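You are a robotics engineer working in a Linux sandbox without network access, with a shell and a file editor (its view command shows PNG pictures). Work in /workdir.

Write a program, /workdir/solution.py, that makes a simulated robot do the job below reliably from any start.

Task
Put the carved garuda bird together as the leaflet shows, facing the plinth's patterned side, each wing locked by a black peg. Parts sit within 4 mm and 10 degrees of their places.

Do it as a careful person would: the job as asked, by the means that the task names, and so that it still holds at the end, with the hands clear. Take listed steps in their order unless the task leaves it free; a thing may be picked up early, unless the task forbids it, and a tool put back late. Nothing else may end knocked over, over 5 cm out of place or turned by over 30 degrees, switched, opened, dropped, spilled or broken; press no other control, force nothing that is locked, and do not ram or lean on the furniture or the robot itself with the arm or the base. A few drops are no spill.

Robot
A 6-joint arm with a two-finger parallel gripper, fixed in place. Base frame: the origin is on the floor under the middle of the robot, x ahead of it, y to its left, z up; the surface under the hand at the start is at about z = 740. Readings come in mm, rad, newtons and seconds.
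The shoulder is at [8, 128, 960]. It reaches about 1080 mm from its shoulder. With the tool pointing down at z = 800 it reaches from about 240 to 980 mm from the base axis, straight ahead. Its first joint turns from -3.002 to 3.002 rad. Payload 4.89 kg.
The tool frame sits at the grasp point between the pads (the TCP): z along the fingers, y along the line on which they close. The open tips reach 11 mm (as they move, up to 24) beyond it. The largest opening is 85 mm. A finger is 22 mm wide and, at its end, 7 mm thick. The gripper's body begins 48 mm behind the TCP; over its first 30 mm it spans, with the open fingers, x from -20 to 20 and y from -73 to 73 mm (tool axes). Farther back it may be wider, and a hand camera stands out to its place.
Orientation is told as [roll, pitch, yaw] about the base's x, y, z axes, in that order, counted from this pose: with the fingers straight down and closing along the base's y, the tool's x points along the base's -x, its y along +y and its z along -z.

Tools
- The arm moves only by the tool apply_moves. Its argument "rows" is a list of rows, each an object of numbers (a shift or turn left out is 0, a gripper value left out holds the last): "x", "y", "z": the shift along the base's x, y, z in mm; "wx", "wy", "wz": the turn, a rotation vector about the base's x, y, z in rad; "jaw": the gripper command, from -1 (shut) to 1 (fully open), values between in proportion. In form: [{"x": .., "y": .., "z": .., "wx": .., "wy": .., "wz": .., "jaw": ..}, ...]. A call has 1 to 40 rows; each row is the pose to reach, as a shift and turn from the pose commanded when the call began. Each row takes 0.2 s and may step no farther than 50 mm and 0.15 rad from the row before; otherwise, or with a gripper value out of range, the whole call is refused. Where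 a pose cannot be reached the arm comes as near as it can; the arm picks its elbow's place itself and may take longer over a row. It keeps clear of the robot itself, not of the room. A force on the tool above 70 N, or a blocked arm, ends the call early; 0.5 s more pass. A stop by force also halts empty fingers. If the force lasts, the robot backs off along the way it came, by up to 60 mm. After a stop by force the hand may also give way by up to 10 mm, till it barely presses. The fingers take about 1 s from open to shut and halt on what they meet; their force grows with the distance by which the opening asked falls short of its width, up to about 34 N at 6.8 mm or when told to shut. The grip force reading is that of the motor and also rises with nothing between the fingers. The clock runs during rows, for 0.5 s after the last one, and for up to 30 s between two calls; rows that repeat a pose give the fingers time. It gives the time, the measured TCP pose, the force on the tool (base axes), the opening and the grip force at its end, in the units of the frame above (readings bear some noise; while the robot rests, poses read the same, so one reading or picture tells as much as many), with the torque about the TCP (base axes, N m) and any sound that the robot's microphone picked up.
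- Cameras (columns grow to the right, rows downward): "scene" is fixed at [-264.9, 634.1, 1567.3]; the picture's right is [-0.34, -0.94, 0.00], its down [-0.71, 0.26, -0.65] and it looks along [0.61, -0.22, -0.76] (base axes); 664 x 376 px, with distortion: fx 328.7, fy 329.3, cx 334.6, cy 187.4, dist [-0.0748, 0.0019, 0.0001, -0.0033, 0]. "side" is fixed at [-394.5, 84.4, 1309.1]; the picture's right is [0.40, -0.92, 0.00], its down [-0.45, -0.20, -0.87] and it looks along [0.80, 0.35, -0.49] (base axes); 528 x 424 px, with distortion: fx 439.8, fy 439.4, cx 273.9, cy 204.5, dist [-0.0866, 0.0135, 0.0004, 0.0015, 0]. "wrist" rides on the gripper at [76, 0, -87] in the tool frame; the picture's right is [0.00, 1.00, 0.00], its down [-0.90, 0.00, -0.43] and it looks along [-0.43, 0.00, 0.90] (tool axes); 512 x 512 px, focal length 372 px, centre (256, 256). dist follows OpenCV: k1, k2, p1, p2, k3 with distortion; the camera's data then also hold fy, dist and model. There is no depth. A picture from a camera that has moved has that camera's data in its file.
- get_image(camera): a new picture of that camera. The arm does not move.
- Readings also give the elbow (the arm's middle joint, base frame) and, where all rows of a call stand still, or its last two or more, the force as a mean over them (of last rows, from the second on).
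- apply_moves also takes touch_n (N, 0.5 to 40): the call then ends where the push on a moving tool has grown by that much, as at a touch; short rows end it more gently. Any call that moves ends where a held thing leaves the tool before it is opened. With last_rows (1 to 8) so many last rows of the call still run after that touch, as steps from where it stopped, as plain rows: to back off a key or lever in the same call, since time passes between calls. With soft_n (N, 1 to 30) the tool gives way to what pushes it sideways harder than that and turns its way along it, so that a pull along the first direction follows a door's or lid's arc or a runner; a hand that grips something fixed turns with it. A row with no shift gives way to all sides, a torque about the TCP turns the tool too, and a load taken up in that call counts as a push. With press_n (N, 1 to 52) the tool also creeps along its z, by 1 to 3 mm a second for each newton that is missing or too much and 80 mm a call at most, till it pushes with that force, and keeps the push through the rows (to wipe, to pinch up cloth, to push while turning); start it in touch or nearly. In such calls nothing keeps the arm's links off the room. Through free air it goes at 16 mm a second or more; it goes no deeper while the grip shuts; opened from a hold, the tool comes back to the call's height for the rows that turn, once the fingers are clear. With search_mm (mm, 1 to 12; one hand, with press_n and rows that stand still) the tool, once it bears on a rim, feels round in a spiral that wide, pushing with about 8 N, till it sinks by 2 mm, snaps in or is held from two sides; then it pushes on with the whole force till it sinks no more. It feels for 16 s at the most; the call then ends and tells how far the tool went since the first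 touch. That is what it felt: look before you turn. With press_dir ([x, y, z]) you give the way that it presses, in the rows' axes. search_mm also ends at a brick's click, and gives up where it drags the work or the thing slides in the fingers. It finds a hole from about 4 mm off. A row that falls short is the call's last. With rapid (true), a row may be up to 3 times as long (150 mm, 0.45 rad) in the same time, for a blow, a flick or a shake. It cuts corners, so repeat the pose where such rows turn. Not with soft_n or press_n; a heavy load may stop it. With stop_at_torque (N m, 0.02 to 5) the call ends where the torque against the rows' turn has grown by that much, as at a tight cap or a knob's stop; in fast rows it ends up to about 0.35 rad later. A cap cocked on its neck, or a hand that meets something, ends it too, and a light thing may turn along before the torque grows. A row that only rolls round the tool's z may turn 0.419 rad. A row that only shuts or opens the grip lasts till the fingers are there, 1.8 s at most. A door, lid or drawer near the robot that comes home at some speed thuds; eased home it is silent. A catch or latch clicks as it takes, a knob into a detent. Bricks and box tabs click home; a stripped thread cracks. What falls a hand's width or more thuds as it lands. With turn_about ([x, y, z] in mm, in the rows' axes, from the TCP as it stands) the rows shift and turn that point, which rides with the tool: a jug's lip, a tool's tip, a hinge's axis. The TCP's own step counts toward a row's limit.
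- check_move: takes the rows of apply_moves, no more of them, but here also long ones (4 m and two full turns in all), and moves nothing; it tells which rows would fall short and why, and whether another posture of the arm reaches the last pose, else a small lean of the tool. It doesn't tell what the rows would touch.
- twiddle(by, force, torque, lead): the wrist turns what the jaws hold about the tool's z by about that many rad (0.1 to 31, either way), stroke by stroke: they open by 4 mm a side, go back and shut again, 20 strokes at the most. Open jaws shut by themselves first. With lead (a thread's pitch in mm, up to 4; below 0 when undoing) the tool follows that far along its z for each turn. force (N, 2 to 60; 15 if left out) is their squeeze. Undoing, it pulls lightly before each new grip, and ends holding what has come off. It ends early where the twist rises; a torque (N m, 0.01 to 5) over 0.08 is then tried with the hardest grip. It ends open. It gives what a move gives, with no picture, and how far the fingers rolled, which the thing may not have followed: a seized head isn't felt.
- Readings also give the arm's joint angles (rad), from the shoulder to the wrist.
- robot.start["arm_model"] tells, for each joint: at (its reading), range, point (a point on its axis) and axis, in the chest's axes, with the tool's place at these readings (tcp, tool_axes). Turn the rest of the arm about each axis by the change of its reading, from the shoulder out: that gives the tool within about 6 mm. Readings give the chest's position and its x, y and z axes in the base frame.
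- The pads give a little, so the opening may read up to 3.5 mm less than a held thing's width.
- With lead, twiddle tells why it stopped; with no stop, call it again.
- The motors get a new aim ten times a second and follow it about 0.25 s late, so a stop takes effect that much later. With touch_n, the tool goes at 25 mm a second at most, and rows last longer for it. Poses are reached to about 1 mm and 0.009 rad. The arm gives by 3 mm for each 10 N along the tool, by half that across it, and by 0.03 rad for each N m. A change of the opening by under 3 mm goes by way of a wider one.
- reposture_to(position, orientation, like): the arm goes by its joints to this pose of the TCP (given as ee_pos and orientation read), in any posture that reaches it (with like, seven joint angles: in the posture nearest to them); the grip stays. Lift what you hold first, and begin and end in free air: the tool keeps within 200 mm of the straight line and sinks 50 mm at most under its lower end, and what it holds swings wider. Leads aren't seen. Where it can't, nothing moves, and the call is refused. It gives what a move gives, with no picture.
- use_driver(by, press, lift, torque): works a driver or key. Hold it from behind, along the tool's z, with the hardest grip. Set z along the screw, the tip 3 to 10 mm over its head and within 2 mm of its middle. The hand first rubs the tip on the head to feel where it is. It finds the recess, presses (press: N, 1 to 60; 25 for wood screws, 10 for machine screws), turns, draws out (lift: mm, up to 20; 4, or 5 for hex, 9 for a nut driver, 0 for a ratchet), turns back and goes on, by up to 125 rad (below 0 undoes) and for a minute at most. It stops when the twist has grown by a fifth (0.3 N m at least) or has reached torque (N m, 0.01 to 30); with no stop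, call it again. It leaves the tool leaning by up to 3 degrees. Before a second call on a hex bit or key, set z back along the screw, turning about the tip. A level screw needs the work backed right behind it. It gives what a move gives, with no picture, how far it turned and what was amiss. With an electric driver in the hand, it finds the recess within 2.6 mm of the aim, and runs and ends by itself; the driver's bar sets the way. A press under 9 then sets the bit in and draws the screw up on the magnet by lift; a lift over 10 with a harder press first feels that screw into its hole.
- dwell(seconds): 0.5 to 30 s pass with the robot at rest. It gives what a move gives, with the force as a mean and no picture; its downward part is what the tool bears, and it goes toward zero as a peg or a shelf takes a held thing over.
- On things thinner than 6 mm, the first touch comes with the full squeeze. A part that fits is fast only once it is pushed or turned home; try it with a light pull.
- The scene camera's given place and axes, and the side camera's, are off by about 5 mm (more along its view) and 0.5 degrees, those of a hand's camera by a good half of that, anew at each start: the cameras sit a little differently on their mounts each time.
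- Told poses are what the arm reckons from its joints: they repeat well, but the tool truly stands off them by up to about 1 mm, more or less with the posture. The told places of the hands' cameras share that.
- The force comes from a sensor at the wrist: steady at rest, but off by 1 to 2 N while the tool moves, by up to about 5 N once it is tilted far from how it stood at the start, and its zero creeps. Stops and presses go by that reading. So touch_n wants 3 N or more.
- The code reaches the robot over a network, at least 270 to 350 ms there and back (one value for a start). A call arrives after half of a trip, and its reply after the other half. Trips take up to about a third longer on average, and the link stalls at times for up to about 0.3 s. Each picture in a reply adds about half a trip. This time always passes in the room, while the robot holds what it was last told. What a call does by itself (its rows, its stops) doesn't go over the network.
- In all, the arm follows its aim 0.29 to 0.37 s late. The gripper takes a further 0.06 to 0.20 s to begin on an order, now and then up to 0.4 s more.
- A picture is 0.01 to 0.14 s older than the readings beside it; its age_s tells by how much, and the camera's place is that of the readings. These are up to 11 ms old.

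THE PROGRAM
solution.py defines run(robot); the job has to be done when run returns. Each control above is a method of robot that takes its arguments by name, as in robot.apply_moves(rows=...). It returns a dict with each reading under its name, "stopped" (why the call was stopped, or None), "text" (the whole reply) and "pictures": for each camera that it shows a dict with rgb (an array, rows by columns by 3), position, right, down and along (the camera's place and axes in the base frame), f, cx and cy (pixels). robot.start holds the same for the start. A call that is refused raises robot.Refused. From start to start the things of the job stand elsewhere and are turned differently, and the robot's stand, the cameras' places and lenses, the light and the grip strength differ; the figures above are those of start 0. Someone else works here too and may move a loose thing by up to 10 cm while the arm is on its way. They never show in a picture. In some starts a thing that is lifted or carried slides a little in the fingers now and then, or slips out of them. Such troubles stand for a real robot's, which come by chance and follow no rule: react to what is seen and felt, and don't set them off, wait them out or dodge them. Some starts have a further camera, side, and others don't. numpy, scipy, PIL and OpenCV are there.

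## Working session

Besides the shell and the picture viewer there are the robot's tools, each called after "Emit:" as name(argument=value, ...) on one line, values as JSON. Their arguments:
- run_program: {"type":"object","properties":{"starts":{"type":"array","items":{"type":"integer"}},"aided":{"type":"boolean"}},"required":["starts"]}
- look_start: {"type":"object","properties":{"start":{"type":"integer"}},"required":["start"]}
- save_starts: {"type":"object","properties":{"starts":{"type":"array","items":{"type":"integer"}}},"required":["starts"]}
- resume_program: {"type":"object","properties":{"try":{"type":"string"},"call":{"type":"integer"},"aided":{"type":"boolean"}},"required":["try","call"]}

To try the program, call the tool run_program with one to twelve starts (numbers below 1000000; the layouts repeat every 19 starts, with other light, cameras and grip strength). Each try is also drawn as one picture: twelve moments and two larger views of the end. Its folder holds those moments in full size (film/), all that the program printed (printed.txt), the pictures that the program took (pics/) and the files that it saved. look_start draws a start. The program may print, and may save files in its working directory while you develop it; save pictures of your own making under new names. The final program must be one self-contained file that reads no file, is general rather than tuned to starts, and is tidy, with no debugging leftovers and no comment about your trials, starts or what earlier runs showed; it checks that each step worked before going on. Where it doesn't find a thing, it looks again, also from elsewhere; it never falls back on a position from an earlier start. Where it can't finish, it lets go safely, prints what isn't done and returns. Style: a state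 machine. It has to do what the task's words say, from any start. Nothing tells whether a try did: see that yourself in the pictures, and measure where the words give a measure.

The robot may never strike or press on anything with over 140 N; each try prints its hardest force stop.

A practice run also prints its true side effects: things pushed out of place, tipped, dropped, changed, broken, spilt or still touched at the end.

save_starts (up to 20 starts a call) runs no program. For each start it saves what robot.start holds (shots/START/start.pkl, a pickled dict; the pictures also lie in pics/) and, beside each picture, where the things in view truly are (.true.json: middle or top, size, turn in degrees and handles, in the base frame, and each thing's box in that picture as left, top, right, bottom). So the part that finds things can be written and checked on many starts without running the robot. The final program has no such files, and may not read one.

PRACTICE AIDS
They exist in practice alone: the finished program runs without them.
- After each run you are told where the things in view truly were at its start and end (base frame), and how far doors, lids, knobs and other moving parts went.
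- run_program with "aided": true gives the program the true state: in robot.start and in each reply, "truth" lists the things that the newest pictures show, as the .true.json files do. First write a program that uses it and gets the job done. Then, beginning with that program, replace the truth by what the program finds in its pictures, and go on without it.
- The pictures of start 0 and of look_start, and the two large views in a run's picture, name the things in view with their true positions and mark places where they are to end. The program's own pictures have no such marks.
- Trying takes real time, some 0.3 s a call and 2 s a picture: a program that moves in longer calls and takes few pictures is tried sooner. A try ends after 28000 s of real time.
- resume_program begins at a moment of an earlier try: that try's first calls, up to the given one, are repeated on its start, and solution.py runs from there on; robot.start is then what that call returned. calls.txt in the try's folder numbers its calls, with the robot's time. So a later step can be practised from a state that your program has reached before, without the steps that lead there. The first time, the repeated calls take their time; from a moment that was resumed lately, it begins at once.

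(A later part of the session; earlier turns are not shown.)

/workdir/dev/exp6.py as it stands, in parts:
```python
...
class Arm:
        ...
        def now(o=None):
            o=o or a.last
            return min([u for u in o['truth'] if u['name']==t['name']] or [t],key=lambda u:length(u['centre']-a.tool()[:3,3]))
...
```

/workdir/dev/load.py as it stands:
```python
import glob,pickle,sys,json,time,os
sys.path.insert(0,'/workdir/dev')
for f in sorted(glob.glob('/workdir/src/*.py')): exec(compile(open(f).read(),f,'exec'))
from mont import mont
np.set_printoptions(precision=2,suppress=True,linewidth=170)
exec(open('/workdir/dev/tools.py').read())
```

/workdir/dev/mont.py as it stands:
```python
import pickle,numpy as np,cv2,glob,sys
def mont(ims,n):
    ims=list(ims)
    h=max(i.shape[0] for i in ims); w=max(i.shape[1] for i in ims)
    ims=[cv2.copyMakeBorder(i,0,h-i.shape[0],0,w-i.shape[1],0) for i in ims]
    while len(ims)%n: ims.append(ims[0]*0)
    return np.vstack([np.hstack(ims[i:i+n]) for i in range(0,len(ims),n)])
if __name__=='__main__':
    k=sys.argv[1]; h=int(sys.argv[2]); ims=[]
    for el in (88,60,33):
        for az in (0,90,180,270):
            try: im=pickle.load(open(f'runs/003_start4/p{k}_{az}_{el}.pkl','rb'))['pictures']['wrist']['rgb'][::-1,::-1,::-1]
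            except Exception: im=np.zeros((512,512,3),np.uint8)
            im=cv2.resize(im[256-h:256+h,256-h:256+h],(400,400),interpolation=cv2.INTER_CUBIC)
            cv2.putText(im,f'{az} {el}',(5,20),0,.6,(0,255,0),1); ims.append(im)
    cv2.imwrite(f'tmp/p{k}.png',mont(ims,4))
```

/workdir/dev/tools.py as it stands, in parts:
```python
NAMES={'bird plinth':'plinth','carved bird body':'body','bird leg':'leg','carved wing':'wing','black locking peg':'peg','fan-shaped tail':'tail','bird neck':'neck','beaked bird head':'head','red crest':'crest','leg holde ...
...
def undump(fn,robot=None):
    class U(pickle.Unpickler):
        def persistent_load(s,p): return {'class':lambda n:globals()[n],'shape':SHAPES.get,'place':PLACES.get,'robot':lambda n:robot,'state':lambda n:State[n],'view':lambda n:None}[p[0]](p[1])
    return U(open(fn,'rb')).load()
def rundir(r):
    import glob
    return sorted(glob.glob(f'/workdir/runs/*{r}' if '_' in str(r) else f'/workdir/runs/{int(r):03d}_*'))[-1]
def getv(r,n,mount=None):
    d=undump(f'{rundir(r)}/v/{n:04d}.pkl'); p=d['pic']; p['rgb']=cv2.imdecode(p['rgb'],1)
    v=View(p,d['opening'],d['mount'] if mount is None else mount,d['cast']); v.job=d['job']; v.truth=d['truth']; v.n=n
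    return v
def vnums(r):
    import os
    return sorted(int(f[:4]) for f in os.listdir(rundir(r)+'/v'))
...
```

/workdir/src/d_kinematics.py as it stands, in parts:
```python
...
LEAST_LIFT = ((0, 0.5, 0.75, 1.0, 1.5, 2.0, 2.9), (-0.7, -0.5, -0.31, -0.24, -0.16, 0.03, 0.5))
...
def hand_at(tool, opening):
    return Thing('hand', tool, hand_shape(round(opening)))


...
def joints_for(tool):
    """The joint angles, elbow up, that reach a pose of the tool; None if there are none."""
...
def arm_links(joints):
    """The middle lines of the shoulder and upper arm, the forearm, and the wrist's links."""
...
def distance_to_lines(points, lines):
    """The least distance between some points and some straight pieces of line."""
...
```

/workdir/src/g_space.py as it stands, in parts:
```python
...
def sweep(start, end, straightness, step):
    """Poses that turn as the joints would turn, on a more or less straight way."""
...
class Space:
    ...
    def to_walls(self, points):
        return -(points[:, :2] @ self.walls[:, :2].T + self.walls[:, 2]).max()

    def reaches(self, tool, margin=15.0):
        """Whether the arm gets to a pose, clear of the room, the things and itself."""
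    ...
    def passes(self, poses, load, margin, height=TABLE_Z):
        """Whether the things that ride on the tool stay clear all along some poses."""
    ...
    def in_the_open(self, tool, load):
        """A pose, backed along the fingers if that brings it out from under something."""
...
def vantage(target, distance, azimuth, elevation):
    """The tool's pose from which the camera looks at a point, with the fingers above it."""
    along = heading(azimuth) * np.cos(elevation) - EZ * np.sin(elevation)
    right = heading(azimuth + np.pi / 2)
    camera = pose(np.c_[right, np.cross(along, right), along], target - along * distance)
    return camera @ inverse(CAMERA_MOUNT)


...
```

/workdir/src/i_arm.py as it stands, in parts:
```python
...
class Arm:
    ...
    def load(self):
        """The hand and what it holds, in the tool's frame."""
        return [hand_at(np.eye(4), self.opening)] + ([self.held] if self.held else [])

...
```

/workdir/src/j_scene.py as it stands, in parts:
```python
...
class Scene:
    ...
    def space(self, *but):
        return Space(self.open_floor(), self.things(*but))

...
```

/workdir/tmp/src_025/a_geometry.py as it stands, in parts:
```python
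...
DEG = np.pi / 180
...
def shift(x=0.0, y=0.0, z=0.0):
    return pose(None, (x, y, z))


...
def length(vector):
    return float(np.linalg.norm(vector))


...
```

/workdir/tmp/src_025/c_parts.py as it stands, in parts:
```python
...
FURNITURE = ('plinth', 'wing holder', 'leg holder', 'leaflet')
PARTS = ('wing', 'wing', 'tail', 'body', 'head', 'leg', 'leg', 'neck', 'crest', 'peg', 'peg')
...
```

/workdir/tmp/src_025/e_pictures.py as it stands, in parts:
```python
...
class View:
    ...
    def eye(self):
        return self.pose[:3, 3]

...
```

View /workdir/tmp/r.png

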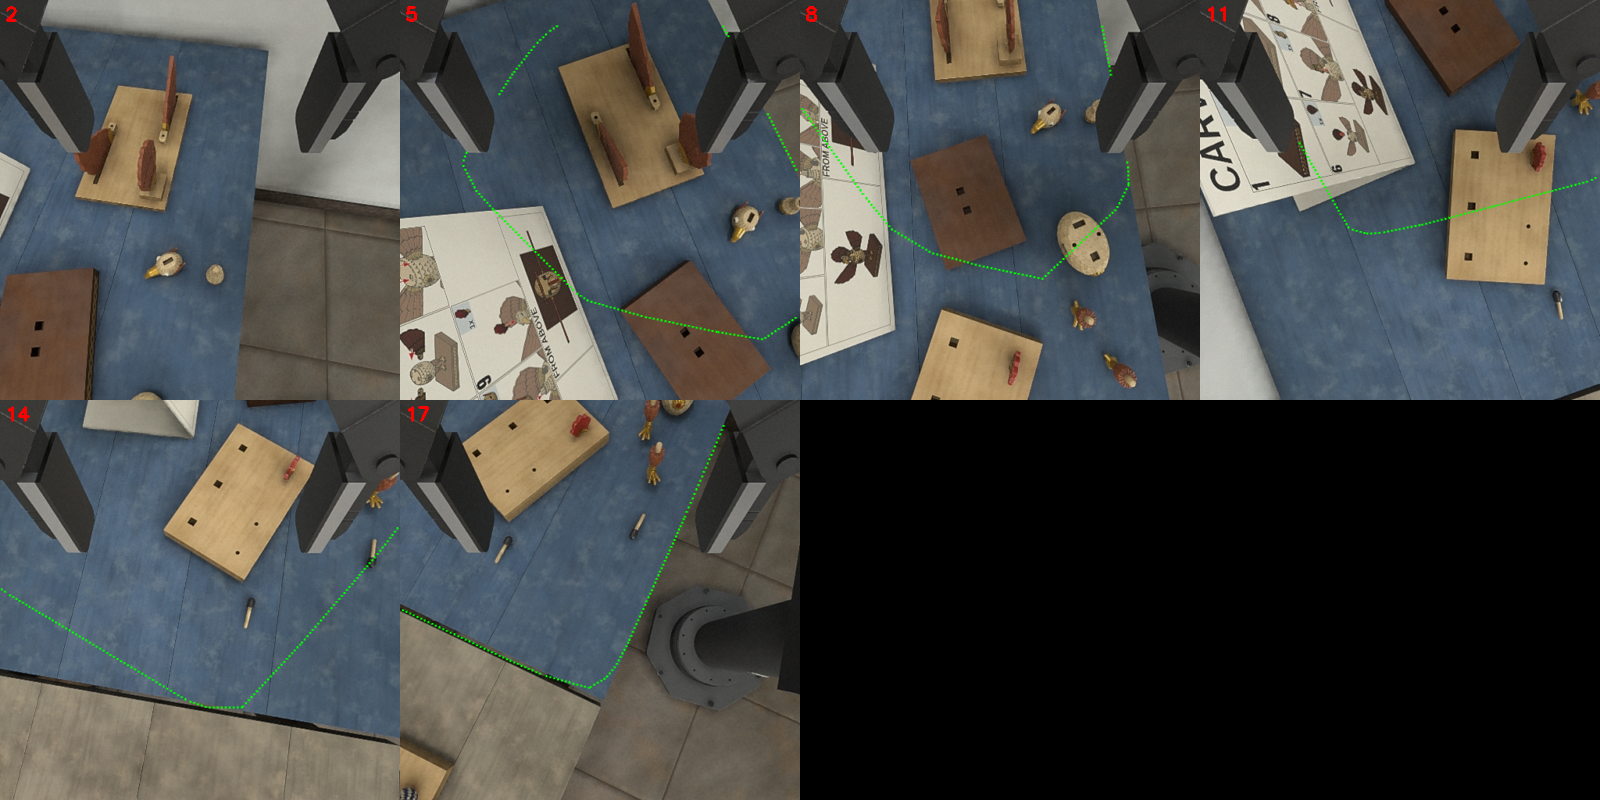

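```bash
cd /workdir && cat src/e_pictures.py src/f_finding.py
```

```text
# ----------------------------------------------------------------------------
# Pictures, and what they should show.
# ----------------------------------------------------------------------------

# Each paint runs along a line in the plane of log(red / green) and log(blue / green).
PAINTS = np.array([[(-0.15, 0.14), (-0.28, 0.26)], [(0.14, -0.26), (0.27, -0.47)],
                   [(0.29, -0.20), (0.40, -0.38)], [(0.43, -0.21), (0.64, -0.54)],
                   [(0.50, -0.02), (1.10, -0.13)], [(0.20, -0.63), (0.40, -1.30)],
                   [(0.00, 0.01), (0.07, -0.08)]])
TABLE_HUE = np.array([-0.17, 0.17])
HUE_STEP = 0.012


def ramp(values, zero, one):
    return np.clip((values - zero) / (one - zero), 0, 1)


def hues_of(rgb):
    logs = np.log(cv2.GaussianBlur(rgb.astype(np.float32), (0, 0), 0.7) + 4)
    return logs[..., ::2] - logs[..., 1:2]


def colour_cast(rgb):
    """How far the camera shifts hues, judged by the blue table."""
    hues = hues_of(rgb)
    blue = hues[(hues[..., 1] - hues[..., 0] > 0.15) & (rgb[..., 1] > 50)]
    return np.median(blue, axis=0) - TABLE_HUE if len(blue) > 2000 else np.zeros(2)


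@functools.cache
def paint_table():
    """For a grid of hues, how likely each paint is."""
    steps = (np.arange(256) - 127.5) * HUE_STEP
    hues = np.stack(np.meshgrid(steps, steps, indexing='ij'), -1)[:, :, None] - PAINTS[:, 0]
    spans = PAINTS[:, 1] - PAINTS[:, 0]
    along = np.clip((hues * spans).sum(-1) / (spans ** 2).sum(-1), 0, 1)
    squares = ((hues - along[..., None] * spans) ** 2).sum(-1)
    weights = (1 + squares / 0.12 ** 2) ** -3.0
    return (weights / weights.sum(-1, keepdims=True)).astype(np.float32)


def colour_maps(rgb, cast):
    """For each pixel, from 0 to 255, how well it suits each colour of the shapes."""
    hues = hues_of(rgb) - cast
    index = np.clip(hues / HUE_STEP + 128, 0, 255).astype(int)
    *paints, grey = np.moveaxis(paint_table()[index[..., 0], index[..., 1]], -1, 0)
    light = cv2.GaussianBlur(rgb[..., 0].astype(np.float32), (0, 0), 0.7)
    around = cv2.morphologyEx(light, cv2.MORPH_CLOSE, np.ones((45, 45), np.uint8))
    # Red and black take on some of the hue of wood nearby; in full light, wood is nearly white.
    paints[RED] = paints[RED] + paints[RUSSET] * ramp(hues[..., 0], 0.5, 0.72)
    warmth = hues[..., 0] - hues[..., 1]
    tinted = paints[WOOD] * ramp(warmth, 0.62, 0.42) * ramp(light / (around + 1), 0.5, 0.35)
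    paints[WOOD] = paints[WOOD] - tinted + grey * ramp(light, 210, 235) * ramp(warmth, 0.03, 0.12)
    grey = grey + tinted
    white, other = grey * ramp(light, 80, 120), 0.7 * (1 - paints[BLUE])
    maps = [*paints, grey * ramp(light, 130, 80), white,
            ramp(light / (around + 1), 0.8, 0.55) * (1 - paints[BLUE]),
            paints[BROWN] + paints[WOOD] + paints[GOLD],
            other + 0.3 * white, other, np.ones_like(light)]
    return (np.stack(maps, -1) * 255).astype(np.uint8).reshape(-1, len(maps))


class View:
    """A picture by the hand's camera, with the pose that it was taken from."""

    def __init__(self, picture, opening, mount, cast):
        self.rgb = picture['rgb']
        self.height, self.width = self.rgb.shape[:2]
        self.focal, self.middle = picture['f'], np.array([picture['cx'], picture['cy']]) - 0.5
        axes = Rotation.from_matrix(np.c_[picture['right'], picture['down'], picture['along']])
        self.tool = pose(axes.as_matrix(), picture['position']) @ inverse(CAMERA_MOUNT)
        self.hand = hand_at(self.tool, opening)
        self.pose = self.tool @ mount
        self.maps = colour_maps(self.rgb, cast)

    @property
    def eye(self):
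        return self.pose[:3, 3]

    def local(self, points):
        return (points - self.eye) @ self.pose[:3, :3]

    def pixels(self, local):
        return local[..., :2] / np.maximum(local[..., 2:], 1) * self.focal + self.middle

    def project(self, points):
        return self.pixels(self.local(points))

    def index(self, pixels):
        """The nearest pixels' numbers; 0, a pixel that is never used, if out of the picture."""
        column, row = np.moveaxis((pixels + 0.5).astype(np.int32), -1, 0)
        inside = (column > 0) & (column < self.width) & (row > 0) & (row < self.height)
        return (row * self.width + column) * inside

    def suits(self, index, colours):
        return self.maps.take(index * self.maps.shape[1] + colours) * np.float32(1 / 255)

    def grain(self):
        """For each pixel, how clear an edge it lies on, as a vector at twice the edge's angle."""
        logs = np.log(cv2.GaussianBlur(self.rgb.astype(np.float32), (0, 0), 0.8) + 25)
        down, right = np.gradient(logs, axis=(0, 1))
        doubled = np.stack([right ** 2 - down ** 2, 2 * right * down], -1).sum(2)
        slope = np.sqrt(np.linalg.norm(doubled, axis=-1)) + 1e-6
        return doubled / (slope * (cv2.GaussianBlur(slope, (0, 0), 2.2) + 0.02))[..., None]

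    def sample(self, pixels):
        return cv2.remap(self.rgb, pixels.astype(np.float32), None, cv2.INTER_CUBIC,
                         borderMode=cv2.BORDER_REPLICATE).astype(np.float32)


class Canvas:
    """What a view shows if some things are where they are thought to be."""

    NEAREST = 5.0

    def __init__(self, view, things):
        self.view = view
        self.depth = np.full((view.height, view.width), 1e4, np.float32)
        self.colour = np.full(self.depth.shape, ROOM, np.uint8)
        self.draw(view.hand)
        self.depth = cv2.erode(self.depth, np.ones((5, 5), np.uint8))
        self.depth[0, 0] = -1e4
        self.colour[self.depth < 1e4] = HAND
        for thing in things:
            self.draw(thing)

    def plus(self, thing):
        canvas = copy.copy(self)
        canvas.depth, canvas.colour = self.depth.copy(), self.colour.copy()
        canvas.draw(thing)
        return canvas

    def draw(self, thing):
        view = self.view
        frame = inverse(view.pose) @ thing.pose
        eye = inverse(frame)[:3, 3]
        for piece in thing.shape.pieces:
            rows, columns = self.covered(apply(frame, piece.ends))
            planes = piece.planes[piece.front(eye)]
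            if len(rows) and len(planes):
                slopes = -planes[:, :3] @ frame[:3, :3].T / (planes @ np.r_[eye, 1])[:, None]
                rays = (np.array([columns, rows]) - view.middle[:, None]) / view.focal
                nearness = (slopes[:, :2] @ rays + slopes[:, 2:]).min(0)
                depth = 1 / np.maximum(nearness, 1 / apply(frame, piece.vertices)[:, 2].max())
                seen = depth < self.depth[rows, columns]
                self.depth[rows[seen], columns[seen]] = depth[seen]
                self.colour[rows[seen], columns[seen]] = piece.colour

    def covered(self, ends):
        """The rows and columns of the pixels within a convex piece, given its edges."""
        ahead = ends[..., 2] > self.NEAREST
        a, b = np.moveaxis(ends[ahead[:, 0] != ahead[:, 1]], 1, 0)
        cuts = a + (b - a) * (self.NEAREST - a[:, 2:]) / (b - a)[:, 2:]
        corners = self.view.pixels(np.vstack([ends[ahead], cuts]))
        low = np.maximum(corners.min(0, initial=1e6), 0).astype(int)
        size = np.minimum(corners.max(0, initial=-2) + 2, self.depth.shape[::-1]).astype(int) - low
        if size.min() <= 0:
            return (), ()
        mask = np.zeros(size[::-1], np.uint8)
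        cv2.fillConvexPoly(mask, cv2.convexHull(((corners - low) * 8).astype(np.int32)), 1, shift=3)
        return rows + low[1], columns + low[0]

    def surplus(self, index, colours):
        """By how much some colours suit some pixels better than those drawn there."""
        return self.view.suits(index, colours) - self.view.suits(index, self.colour.take(index))

    def shows(self, local, slack=4.0):
        """The pixel numbers of points in the camera's axes, and whether each can be seen."""
        index = self.view.index(self.view.pixels(local))
        return index, self.depth.take(index) > local[..., 2] - slack


class Outline:
    """Points along the edges by which a thing stands out in a view."""

    def __init__(self, thing, backdrop, spacing=3.0):
        self.view = view = backdrop.view
        eye = apply(inverse(thing.pose), view.eye)
        edges = [piece.outline(eye) for piece in thing.shape.pieces]
        counts = [len(ends) for ends in edges]
        colours = np.repeat([piece.colour for piece in thing.shape.pieces], counts)
        hubs = np.repeat([piece.vertices.mean(0) for piece in thing.shape.pieces], counts, axis=0)
        ends, hubs = apply(thing.pose, np.vstack(edges)), apply(thing.pose, hubs)
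        spans = np.diff(view.project(ends), axis=1)[:, 0]
        lengths = np.minimum(np.linalg.norm(spans, axis=1), view.width)
        stations = np.arange(spacing / 2, lengths.sum(), spacing)
        edge = np.searchsorted(np.cumsum(lengths), stations)
        share = ((np.cumsum(lengths)[edge] - stations) / lengths[edge])[:, None]
        points = ends[edge, 0] * share + ends[edge, 1] * (1 - share)
        local = view.local(points)
        pixels, depth = view.pixels(local), local[:, 2]
        normals = unit(spans[edge, ::-1] * (1, -1))
        normals *= np.sign(((pixels - view.project(hubs[edge])) * normals).sum(1))[:, None]

        canvas = backdrop.plus(thing)
        inner, outer = view.index(pixels - 1.5 * normals), view.index(pixels + 2 * normals)
        inside, outside = canvas.colour.take(inner), canvas.colour.take(outer)
        behind = canvas.depth.take(outer) - depth
        slack = 1 + 4 * depth / view.focal
        keep = ((inside == colours[edge]) & (outside != HAND) & (behind > -slack)
                & ((inside != outside) | (behind > 2 * slack)))
        self.points, self.pixels, self.normals = points[keep], pixels[keep], normals[keep]
        self.inside, self.outside = inside[keep], outside[keep]

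    def measure(self, reach):
        """How many pixels farther out the picture has each edge, and how sure that is."""
        view, count = self.view, len(self.points)
        if not count:
            return np.zeros(0), np.zeros(0)
        steps = np.arange(-reach - 3, reach + 3.1, 0.5)
        line = self.pixels[:, None] + self.normals[:, None] * steps[:, None]
        along = (self.normals[:, ::-1] * (1, -1))[:, None]
        shades = sum(view.sample(line + k * along) for k in (-1, 0, 1)) / 3
        slope = np.linalg.norm(ndimage.gaussian_filter1d(shades, 1.2, axis=1, order=1), axis=2)
        index = view.index(line)
        lead = view.suits(index, self.inside[:, None]) - view.suits(index, self.outside[:, None])
        change = ramp(np.roll(lead, 5, axis=1) - np.roll(lead, -5, axis=1), 0.1, 0.8)
        change[self.inside == self.outside] = 0.3 if reach < 4 else 0.0
        peaks = (slope >= np.roll(slope, 1, axis=1)) & (slope > np.roll(slope, -1, axis=1))
        sure = peaks * change * ramp(slope, 1, 4) * (np.abs(steps) <= reach)
        best = (sure * np.sqrt(slope) * np.exp(-0.5 * (steps / reach) ** 2)).argmax(1)
        before, peak, after = (slope[np.arange(count), best + k] for k in (-1, 0, 1))
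        fine = 0.25 * (before - after) / np.minimum(before - 2 * peak + after, -1e-6)
        return steps[best] + np.clip(fine, -0.5, 0.5), sure[np.arange(count), best]

    def rates(self, pivot):
        """Pixels that each edge moves outward for a shift, and for a turn about the pivot."""
        local = self.view.local(self.points)
        inward = (self.normals * local[:, :2]).sum(1) / local[:, 2]
        rate = np.c_[self.normals, -inward] * self.view.focal / local[:, 2:]
        rate = rate @ self.view.pose[:3, :3].T
        return np.c_[rate, np.cross(self.points - pivot, rate)]


# ----------------------------------------------------------------------------
# Finding things: a coarse search by colours, then a close fit to edges.
# ----------------------------------------------------------------------------

LEAST_LIKENESS = 0.55


class Guess:
    """A thing's expected pose, and how far it may be off in the axes of some frame."""

    def __init__(self, thing, mm=10.0, degrees=20.0, frame=None):
        self.thing = thing
        self.frame = shift(*thing.centre) if frame is None else frame
        self.spread = np.r_[np.broadcast_to(mm, 3), np.broadcast_to(degrees, 3) * DEG]
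        self.axes = np.kron(np.eye(2), self.frame[:3, :3])

    def moved(self, change):
        motion = shift(*change[:3]) @ turn(change[3:])
        return self.thing.at(self.frame @ motion @ inverse(self.frame) @ self.thing.pose)


def standing(thing, mm=10.0, degrees=20.0):
    """The guess that a thing stands upright, on the table or in its holder."""
    frame = upright(thing.centre, yaw_of(thing.pose)) @ shift(*-thing.shape.centre)
    frame[2, 3] = TABLE_Z + HEIGHT_IN_HOLDER.get(thing.kind, 0)
    return Guess(thing.at(frame), (mm, mm, 0.1), (0.05, 0.05, degrees), frame)


def evidence(outline, reach):
    """An outline's offsets and weights. Its errors go together, so a long one counts no more."""
    offsets, sure = outline.measure(reach)
    return offsets, sure * 25 / (25 + sure.sum())


def robust_step(rates, offsets, sure, scale, change, spread):
    """The step that brings edges onto the picture's, heeding neither strays nor wild moves."""
    step = np.zeros(len(change))
    for _ in range(5):
        weights = sure / (1 + ((offsets - rates @ step) / scale) ** 2)
        matrix = rates.T @ (rates * weights[:, None]) + np.diag(spread ** -2.0)
        step = np.linalg.solve(matrix, rates.T @ (weights * offsets) - change / spread ** 2)
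    return step


def fit(guess, backdrops, reaches=(7, 5, 3, 2)):
    """The thing, moved from the guess till its outline lies on the pictures' edges."""
    change = np.zeros(6)
    for reach in reaches:
        outlines = [Outline(guess.moved(change), backdrop) for backdrop in backdrops]
        pivot = apply(guess.frame, change[:3])
        rates = np.vstack([outline.rates(pivot) for outline in outlines]) @ guess.axes
        offsets, sure = np.hstack([evidence(outline, reach) for outline in outlines])
        change += robust_step(rates, offsets, sure, reach / 3, change, guess.spread)
    return guess.moved(change)


def likeness(thing, backdrops):
    """From 0 to 1, how well the pictures show both the thing's colours and its edges."""
    points, normals, colours, _ = thing.shape.skin(1500)
    points, normals = apply(thing.pose, points), normals @ thing.pose[:3, :3].T
    suits, found = [], []
    for backdrop in backdrops:
        view = backdrop.view
        index, seen = backdrop.plus(thing).shows(view.local(points), 2.0)
        seen &= (unit(view.eye - points) * normals).sum(1) > 0.3
        suits.extend(view.suits(index, colours)[seen])
        outline = Outline(thing, backdrop)
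        offsets, sure = outline.measure(3)
        found.extend((sure / (1 + (offsets / 2) ** 2))[outline.inside != outline.outside])
    return np.sqrt(sum(suits) / (len(suits) + 5) * sum(found) / (len(found) + 3))


def best_fit(guesses, backdrops, enough=1.0):
    """The best of the fits from some guesses and its likeness, or the first that is good enough."""
    best, most = None, -1.0
    for guess in guesses:
        thing = fit(guess, backdrops)
        merit = likeness(thing, backdrops)
        if merit > most:
            best, most = thing, merit
        if most > enough:
            break
    return best, most


def gains(shape, rotations, centres, backdrops, count):
    """For many poses of a shape: the area, in square mm, that it explains in the pictures."""
    points, normals, colours, area = shape.skin(count)
    points, normals = (points - shape.centre).astype(np.float32), normals.astype(np.float32)
    total = np.zeros(len(centres))
    for backdrop in backdrops:
        view = backdrop.view
        turns = (np.swapaxes(rotations, 1, 2) @ view.pose[:3, :3]).astype(np.float32)
        middles = view.local(centres).astype(np.float32)
        index, seen = backdrop.shows(points @ turns + middles[:, None])
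        facing = np.maximum(-np.einsum('nij,nj->ni', turns, unit(middles)) @ normals.T, 0)
        total += (backdrop.surplus(index, colours) * seen * facing).sum(1)
    return total * area


def likely_spots(shape, backdrops, spots, count):
    """The few of these spots where the pictures show most of a shape's colours unexplained."""
    colours = shape.skin(1500)[2]
    total, seen_in = np.zeros(len(spots)), np.full(len(spots), 0.7)
    for backdrop in backdrops:
        view = backdrop.view
        index, seen = backdrop.shows(view.local(spots))
        if not seen.any():
            continue
        size = int(0.8 * shape.radius * view.focal / np.median(view.local(spots[seen])[:, 2]))
        for colour in set(colours) - {HOLE, PATTERN, WHITE}:
            spare = ramp(backdrop.surplus(np.arange(len(view.maps)), colour), 0.4, 0.9)
            spare = cv2.blur(cv2.blur(spare.reshape(view.height, -1), (size, size)), (size, size))
            total += np.sqrt(np.mean(colours == colour) * np.abs(spare.take(index))) * seen
        seen_in += seen
    merit, chosen = total / seen_in, []
    while len(chosen) < count and merit.max() > 0.03:
        chosen.append(spots[merit.argmax()])
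        merit[np.linalg.norm((spots - chosen[-1])[:, :2], axis=1) < 0.8 * shape.radius] = 0
    return chosen


@functools.cache
def trial_rotations(level):
    """Rotations spread over all ways to lie, or over all ways to stand level."""
    ups = [EZ] if level else [up for up in itertools.product((-1, 0, 1), repeat=3) if any(up)]
    return np.array([(turn(yaw * DEG * EZ) @ turn(turn_onto(unit(up), EZ)))[:3, :3]
                     for up in ups for yaw in range(0, 360, 15)])


def climb(kind, rotations, centres, backdrops, sizes, count):
    """Better many poses at once by ever smaller random steps; gives them best first."""
    shape, random, tries = SHAPES[kind], np.random.default_rng(0), 16
    free = np.array([1, 1, 0, 0, 0, 1]) if kind in FURNITURE else np.ones(6)
    for size in sizes:
        steps = random.normal(size=(len(centres), tries, 6)) * size * free
        steps *= random.random(steps.shape) < 0.6
        steps[:, 0] = 0
        steps = steps.reshape(-1, 6)
        rotations = Rotation.from_rotvec(steps[:, 3:]).as_matrix() @ np.repeat(rotations, tries, 0)
        centres = np.repeat(centres, tries, 0) + steps[:, :3] * shape.radius / 2
        lowest = (rotations[:, 2] @ (shape.vertices - shape.centre).T).min(1)
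        centres[:, 2] = np.maximum(centres[:, 2], TABLE_Z - 1 - lowest)
        merit = gains(shape, rotations, centres, backdrops, count)
        best = merit.reshape(-1, tries).argmax(1) + np.arange(0, len(merit), tries)
        best = best[np.argsort(-merit[best])]
        rotations, centres = rotations[best], centres[best]
    return rotations, centres


def rough_poses(kind, backdrops, spot):
    """A few things of a kind near a spot, in the poses that suit the pictures' colours best."""
    shape = SHAPES[kind]
    rotations = trial_rotations(kind in FURNITURE)
    centres = np.tile(spot, (len(rotations), 1))
    best = np.argsort(-gains(shape, rotations, centres, backdrops, 150))[:48]
    rotations, centres = climb(kind, rotations[best], centres[best], backdrops, [0.25] * 5, 150)
    rotations, centres = climb(kind, rotations[:12], centres[:12], backdrops,
                               np.geomspace(0.2, 0.02, 12), 400)
    return [Thing(kind, pose(rotation, centre) @ shift(*-shape.centre))
            for rotation, centre in zip(rotations, centres)]


def gain_of(thing, backdrops):
    return gains(thing.shape, thing.pose[None, :3, :3], thing.centre[None], backdrops, 1500)[0]


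HALF_TURNS = [np.pi * axis for axis in (EX, EY, EZ)]
LOOK_ALIKE_TURNS = {'plinth': [np.pi * EZ], 'leg holder': [np.pi * EZ],
                    'wing holder': [np.pi * EZ], 'body': HALF_TURNS,
                    'leg': [angle * DEG * EZ for angle in (-25, 25)],
                    'neck': [angle * DEG * EZ for angle in (18, 36, 54, 72)],
                    'crest': [angle * DEG * EY for angle in (-80, -40, 40, 80)],
                    'head': [angle * DEG * EY for angle in (-30, 30, 180)]}
LOOK_ALIKE_SHIFTS = {'leaflet': (-50, -25, 25, 50)}


def settle(thing, backdrops):
    """Fit a thing freely; if it then stands upright, fit it as standing."""
    if thing.kind in FURNITURE:
        return fit(standing(thing), backdrops, (12, 7, 5, 3))
    thing = fit(Guess(thing), backdrops)
    guess = standing(thing)
    if tilt_of(thing.pose) < 6 * DEG and length(guess.thing.centre - thing.centre) < 2.5:
        thing = fit(guess, backdrops, (3, 2))
    return thing


def best_look_alike(thing, backdrops):
    """Of a pose and those that are easily taken for it, the one that fits best."""
    motions = [np.eye(4), *[shift(x) for x in LOOK_ALIKE_SHIFTS.get(thing.kind, ())],
               *[turn(vector, thing.shape.centre) for vector in LOOK_ALIKE_TURNS.get(thing.kind, ())]]
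    fits = [settle(thing.at(thing.pose @ motion), backdrops) for motion in motions]
    return max(fits, key=lambda other: likeness(other, backdrops))


def showing(backdrops, point, count=4):
    """The backdrops whose views have a point nearest to their middles."""
    inside = [backdrop for backdrop in backdrops if backdrop.view.index(backdrop.view.project(point))]
    return sorted(inside, key=lambda backdrop: -unit(backdrop.view.local(point))[2])[:count]


def best_of(kind, candidates, backdrops, hints=()):
    """Of some roughly placed things, the one that explains most once it is fitted; or None."""
    rough, enough = [], 0.04 * SHAPES[kind].radius ** 2
    for thing in (*hints, *candidates):
        near = showing(backdrops, thing.centre)
        rough.append((max(gain_of(thing, near) / (len(near) + 0.5), enough * (thing in hints)), thing, near))
    best, most = None, enough * LEAST_LIKENESS ** 3
    for gain, thing, near in sorted(rough, key=lambda entry: -entry[0]):
        if gain > most:
            thing = best_look_alike(thing, near)
            merit = likeness(thing, near)
            if merit > (0.4 if kind in FURNITURE else LEAST_LIKENESS) and gain * merit ** 3 > most:
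                best, most = thing, gain * merit ** 3
    return best


def search(kind, backdrops, places, hints=()):
    """A thing of a kind, over one of these places or like one of the hints; or None."""
    def roughly_at(some):
        return [rough_poses(kind, showing(backdrops, spot), spot)[0] for spot in some]

    shape = SHAPES[kind]
    heights = [shape.centre[2]] if kind in FURNITURE else np.arange(5, 30 + shape.radius, 10)
    spots = likely_spots(shape, backdrops, np.vstack([places + z * EZ for z in heights]), 10)
    return (best_of(kind, roughly_at(spots[:4]), backdrops, hints)
            or best_of(kind, roughly_at(spots[4:]), backdrops))


class HeldPart(Thing):
    """A part in the tool's frame, followed by the edges that it showed when it was gripped."""

    # A slide: mm down, across and between the pads; degrees about their normal; twist; roll.
    FINE_STEP = np.array([0.4, 0.4, 0.3, 0.8, 3, 2])

    def __init__(self, part, point, backdrop):
        view = backdrop.view
        super().__init__(part.kind, inverse(view.tool) @ part.pose)
        self.pinch, self.up = apply(self.pose, point), view.tool[2, :3]

        depth, grain = backdrop.plus(part).depth, view.grain()
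        depth[depth >= backdrop.depth] = 1e4
        depth = np.where(depth < 1e4, depth, cv2.erode(depth, None))
        clearness = np.linalg.norm(grain, axis=-1) * (depth < 1e4)
        rows, columns = np.nonzero(clearness > 0.4)
        best = np.argsort((0.7 * grain[..., 0] - clearness)[rows, columns])[:900]
        rows, columns = rows[best], columns[best]
        rays = np.c_[(np.c_[columns, rows] - view.middle) / view.focal, np.ones(len(rows))]

        # The shape's own outline stands in for what a holder hides.
        outline = Outline(part, Canvas(view, []), 2.0)
        x, y = outline.normals.T
        weights = np.where(backdrop.shows(view.local(outline.points), 1.0)[1], 1.5, 6.0)
        self.marks = apply(inverse(part.pose),
                           np.vstack([apply(view.pose, rays * depth[rows, columns, None]), outline.points]))
        self.grain = np.vstack([grain[rows, columns], np.c_[x * x - y * y, 2 * x * y] * weights[:, None]])
        self.grain *= 0.65 - 0.35 * unit(self.grain)[:, :1]

    def track(self, backdrop):
        """Find how the part has slid since it was last seen; gives how well it matches then."""
        def motions(slides):
            turns = Rotation.from_rotvec(slides[:, 3:4] * DEG * EY) * Rotation.from_rotvec(slides[:, 4:] @ spins)
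            return turns.as_matrix(), self.pinch + slides[:, :3] @ np.array([down, across, EY])

        def merits(slides):
            rotations, positions = motions(slides)
            local = (marks @ (np.swapaxes(rotations, 1, 2) @ camera[:3, :3].T).astype(np.float32)
                     + apply(camera, positions)[:, None].astype(np.float32))
            found = cv2.remap(grain, view.pixels(local).astype(np.float32), None, cv2.INTER_LINEAR)
            return (found.reshape(len(slides), -1) @ wanted.ravel()
                    - 0.02 * np.linalg.norm(slides / (6, 6, 2, 10, 10, 10), axis=1)
                    - 0.02 * (slides[:, 1] / (0.5 + swing * np.abs(slides[:, 0]))) ** 2
                    - 0.04 * (self.kind == 'peg') * np.abs(np.linalg.norm(local[:, ::20].mean(1), axis=1) - distance))

        def best_among(slides):
            slides = np.unique(np.array(slides) * free, axis=0)
            return slides[np.concatenate([merits(some) for some in np.array_split(slides, 1 + len(slides) // 200)]).argmax()]

        view = backdrop.view
        camera, grain = inverse(view.pose) @ view.tool, view.grain()
        down = -unit((self.up + view.tool[2, :3]) * (1, 0, 1))
        across, spins = np.cross(EY, down), np.array([self.pose[:3, 2], np.cross(EY, self.pose[:3, 2])]) * DEG
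        free = np.array([1, 1, 1, 1, self.kind in TWISTING, self.kind in ROLLING])
        swing = 0.1 + abs(self.up @ across)
        seen = backdrop.shows(apply(camera @ self.pose, self.marks), 1.0)[1]
        if seen.sum() < 30:
            return 0.0
        marks = (apply(self.pose, self.marks[seen]) - self.pinch).astype(np.float32)
        wanted = (self.grain[seen] / np.linalg.norm(self.grain[seen], axis=1).sum()).astype(np.float32)
        # A change of light makes the thin peg look smaller or larger, as a change of distance does.
        distance = length(apply(camera, marks[::20].mean(0) + self.pinch))
        flat = np.array([(far, aside, 0, angle, 0, 0) for far in np.arange(-1.8, 13, 0.6)
                         for aside in np.arange(-4, 4.1, 0.8) if abs(aside) < 0.7 + swing * abs(far)
                         for angle in np.arange(-24, 24.1, 1.2)])
        skew = np.array([(0, 0, between, 0, twist, roll) for between in (-0.8, 0, 0.8)
                         for twist in range(-18, 19, 3) for roll in range(-18, 19, 3)])
        fine = np.array(list(itertools.product((0, -1, 1), repeat=6))) * self.FINE_STEP
        found = []
        for sweeps in ((flat, skew, flat), (skew, flat, skew)) if self.kind in TWISTING else ((flat,),):
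            best = np.zeros(6)
            for steps in sweeps:
                best = best_among(best * ~steps.any(0) + steps)
            for size in (1, 1, 0.5, 0.5, 0.25, 0.25):
                best = best_among(best + fine * size)
            found.append(best)
        best = best_among(found)
        (rotation,), (position,) = motions(best[None])
        self.pose, self.up = pose(rotation, position) @ shift(*-self.pinch) @ self.pose, view.tool[2, :3]
        return merits(best[None])[0]
```

```bash
cd /workdir && W=200 dev/lg 027_start0 0 99 "^==|^[A-Z_]+:|peg|crest|calib|check" | head -24; cat > tmp/d.py <<'E'
exec(open('/workdir/dev/load.py').read())
f=sorted(glob.glob('runs/027_start0/s/*'))
print(f)
j=undump(f[1])['job']; sp=j.scene.space(); A=j.arm.aim; q=joints_for(A); print(q)
links=arm_links(q); wrist=links[4:].reshape(-1,3); hand=hand_at(A,85).vertices
print(sp.to_walls(wrist)-60,sp.to_walls(hand)-15,distance_to_lines(hand, links[:3]) - 65,distance_to_lines(wrist, links[:3]) - 110,distance_to_lines(hand, links[3:4]) - 45,distance_to_lines(sp.sparse, links[3:]) - 45)
E
python3 tmp/d.py
```

```text
== SURVEY None #0 clock 0 cpu 0 real 0
 like 0.87 [calibrate] plinth [429. 526.5 754. ] yaw 5.3 tilt 0.0 | err [-0. -0.5 -0. ] tyaw 5 ttilt 0
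 like 0.75 [best_of] crest [198.3 520. 773.5] yaw 147.9 tilt 0.0 | err [ 0.3 -0. 0.5] tyaw -33 ttilt 0
 like 0.75 [best_of] crest [198.2 519.9 773.5] yaw -31.7 tilt 0.0 | err [ 0.2 -0.1 0.5] tyaw -33 ttilt 0
 like 0.75 [best_of] crest [198.3 520. 773.5] yaw 147.9 tilt 0.0 | err [ 0.3 -0. 0.5] tyaw -33 ttilt 0
 like 0.75 [best_of] crest [198.3 519.9 773.5] yaw -31.7 tilt 0.0 | err [ 0.3 -0.1 0.5] tyaw -33 ttilt 0
 like 0.83 [best_of] peg [ 71.1 390.5 746.5] yaw 128.3 tilt 90.4 | err [-0.9 -0.5 0.5] tyaw -102 ttilt 90
 like 0.83 [best_of] peg [ 71. 390.5 746.5] yaw 30.0 tilt 90.5 | err [-1. -0.5 0.5] tyaw -102 ttilt 90
 like 0.80 [best_of] peg [-22.2 586. 745.6] yaw -150.3 tilt 84.9 | err [-0.2 -1. 0.6] tyaw 113 ttilt 83
 like 0.80 [best_of] peg [-22.2 586. 745.7] yaw -67.9 tilt 84.3 | err [-0.2 -1. 0.7] tyaw 113 ttilt 83
 like 0.80 [best_of] peg [-22.2 586. 745.6] yaw -150.3 tilt 84.9 | err [-0.2 -1. 0.6] tyaw 113 ttilt 83
SURVEY: there is no room to look from
 HAVE crest [198.3 520. 773.5] yaw 147.9 tilt 0.0 | err [ 0.3 -0. 0.5] tyaw -33 ttilt 0
 HAVE peg [ 71.1 390.5 746.5] yaw 128.3 tilt 90.4 | err [-0.9 -0.5 0.5] tyaw -102 ttilt 90
 HAVE peg [-22.2 586. 745.6] yaw -150.3 tilt 84.9 | err [-0.2 -1. 0.6] tyaw 113 ttilt 83
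== RECOVER None #17 clock 19.8 cpu 39 real 103
== CHOOSE None #17 clock 19.8 cpu 39 real 103
== LOCATE leg #17 clock 19.8 cpu 39 real 103
LOCATE: there is no room to look from
== RECOVER leg #17 clock 19.8 cpu 49 real 154
== CHOOSE leg #17 clock 19.8 cpu 49 real 154
== LOCATE leg #17 clock 19.8 cpu 49 real 154
LOCATE: there is no room to look from
== RECOVER leg #17 clock 19.8 cpu 58 real 190
['runs/027_start0/s/0000_SURVEY.pkl', 'runs/027_start0/s/0017_CHOOSE.pkl', 'runs/027_start0/s/0017_LOCATE.pkl', 'runs/027_start0/s/0017_RECOVER.pkl']
[ 1.46 -0.16  1.88  1.61  1.32  1.18]
184.37345828829856 106.48780032314176 280.91100328632496 239.41064922462937 81.20533277409979 442.2917934952301
```

```bash
cd /workdir && cat >> tmp/d.py <<'E'
print(q[1]-np.interp(q[0],*LEAST_LIFT))
T=vantage(j.scene.bird['plinth'].centre,250,.5,85*DEG); print(joints_for(T),sp.reaches(T))
load=[hand_at(np.eye(4),85)]
o=sp.in_the_open(A,load); print(o[:3,3],A[:3,3])
for s in (1,.5,0):
    W=sweep(o,T,s,45); print([joints_for(w) is not None for w in W],[sp.passes([w],load,18,850) for w in W])
E
python3 tmp/d.py | tail -6
```

```text
0.002626334699191185
[0.71 0.67 1.26 1.58 1.5  0.2 ] True
[ -71.7   417.28 1136.95] [ -87.07  412.95 1079.12]
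[True, True, True, True, True, True, True, True, True, True, True, True, True] [True, True, True, True, True, True, True, True, True, True, True, True, True]
[True, True, True, True, True, True, True, True, True, True, True, True, True, True, True, True, True, True, True, True, True, True] [True, True, True, True, True, True, True, True, True, True, True, True, True, True, True, True, True, True, True, True, True, True]
[True, True, True, True, True, True, True, True, True, True, True, True, True, True, True, True, True, True, True, True, True, True] [True, True, True, True, True, True, True, True, True, True, True, True, True, True, True, True, True, True, True, True, True, True]
```

```bash
cd /workdir && cat >> tmp/d.py <<'E'
for d in range(0,70,10):
    w=A@shift(z=-d); q=joints_for(w); print(d,None if q is None else q[1]-np.interp(q[0],*LEAST_LIFT))
E
python3 tmp/d.py | tail -7; grep -n "joints_for(" src/*.py | cut -c1-150; grep -h "check q" runs/02[3-7]*/log.txt | cut -c1-230 | awk 'NR%3==0' | head -20
```

```text
0 0.002626334699191185
10 0.0010056998386899496
20 4.9777482605595225e-05
30 None
40 8.167921640966913e-05
50 0.0010467198083793927
60 0.0026310436310481022
src/d_kinematics.py:58:def joints_for(tool):
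src/g_space.py:19:    first, last = joints_for(start), joints_for(end)
src/g_space.py:42:                       if joints_for(shift(*easier * (aside + more - 10)) @ frame) is not None), 0)
src/g_space.py:64:        joints = joints_for(tool)
src/g_space.py:126:    first, last = joints_for(start), joints_for(end)
src/h_grasps.py:130:                       if joints_for(part.pose @ grasp.frame @ turn(skew * EZ)) is not None), 0.0)
src/h_grasps.py:170:            roll = max(abs(joints_for(tool)[5])
src/k_lookout.py:73:            if joints_for(tool) is not None:
```

```bash
cd /workdir && cat > dev/t21.py <<'E'
exec(open('/workdir/dev/load.py').read())
# things that changed place between pictures although not held
import io
for r in sys.argv[1:]:
    last={}
    for n in vnums(r)[::3]:
        d=undump(f'{rundir(r)}/v/{n:04d}.pkl'); j=d['job']; now=collections.defaultdict(list)
        for t in d['truth'] or []: now[t['name']].append(t)
        for name,ts in now.items():
            k=NAMES.get(name)
            if not k or (j.part and j.part.kind==k) or any(b.kind==k and k!='plinth' for b in j.scene.bird.values()): last.pop(name,0); continue
            known=last.setdefault(name,[])
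            for t in ts:
                if not any(length(np.subtract(t['centre'],o['centre']))<6 for o in known):
                    known.append(t)
                    if len(known)>PARTS.count(k)+(k in FURNITURE): print(r,n,j.part and j.part.kind,'|',k,[(o['centre'],o['yaw']) for o in known])
E
python3 - <<'E'
import pickle
d=pickle.load(open('/workdir/shots/0/start.pkl','rb'))
print([j['range'] for j in d['arm_model']['joints']] if 'joints' in d['arm_model'] else d['arm_model'])
E
(python3 dev/t21.py 025_start{20,33,9,22,4,12} > tmp/a.txt & python3 dev/t21.py 025_start{15,19,24,25} 024_start{8,10,11} > tmp/b.txt; wait); cat tmp/a.txt tmp/b.txt | cut -c1-220
```

```text
{'at': [0.38502, 0.1501, 0.0, 1.7291, 1.87763, 1.5694, 0.38554], 'range': [[-2.96706, 2.96706], [-1.65806, 1.95477], [0.0, 0.0], [0.03491, 2.86234], [-1.15192, 4.76475], [-2.96706, 2.96706], [-3.05433, 3.05433]], 'point': [[60.0, 0.0, 0.0], [8.2, 127.9, 0.0], [8.2, 127.9, 0.0], [116.2, 30.3, 420.2], [462.4, 170.6, 301.3], [414.7, 288.3, 301.3], [507.2, 326.0, 201.1]], 'axis': [[0.0, 0.0, 1.0], [-0.3756, 0.9268, 0.0], [0.0, 0.0, 0.0], [-0.3756, 0.9268, 0.0], [0.3756, -0.9268, 0.0], [-0.9268, -0.3756, 0.0014], [-0.0019, 0.0008, -1.0]], 'slides': [False, False, False, False, False, False, False], 'tcp': [506.9, 326.1, 59.1], 'tool_axes': [[-1.0, 0.0005, 0.0019], [0.0005, 1.0, 0.0008], [-0.0019, 0.0008, -1.0]]}
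025_start22 196 wing | tail [([786.0, 255.0, 807.0], 20.0), ([804.0, 250.0, 807.0], 27.0)]
025_start22 196 wing | wing holder [([854.0, 333.0, 753.0], 20.0), ([859.0, 341.0, 753.0], 27.0)]
025_start19 126 leg | peg [([-22.0, 587.0, 745.0], 113.0), ([72.0, 391.0, 746.0], -102.0), ([38.0, 462.0, 745.0], -94.0)]
```

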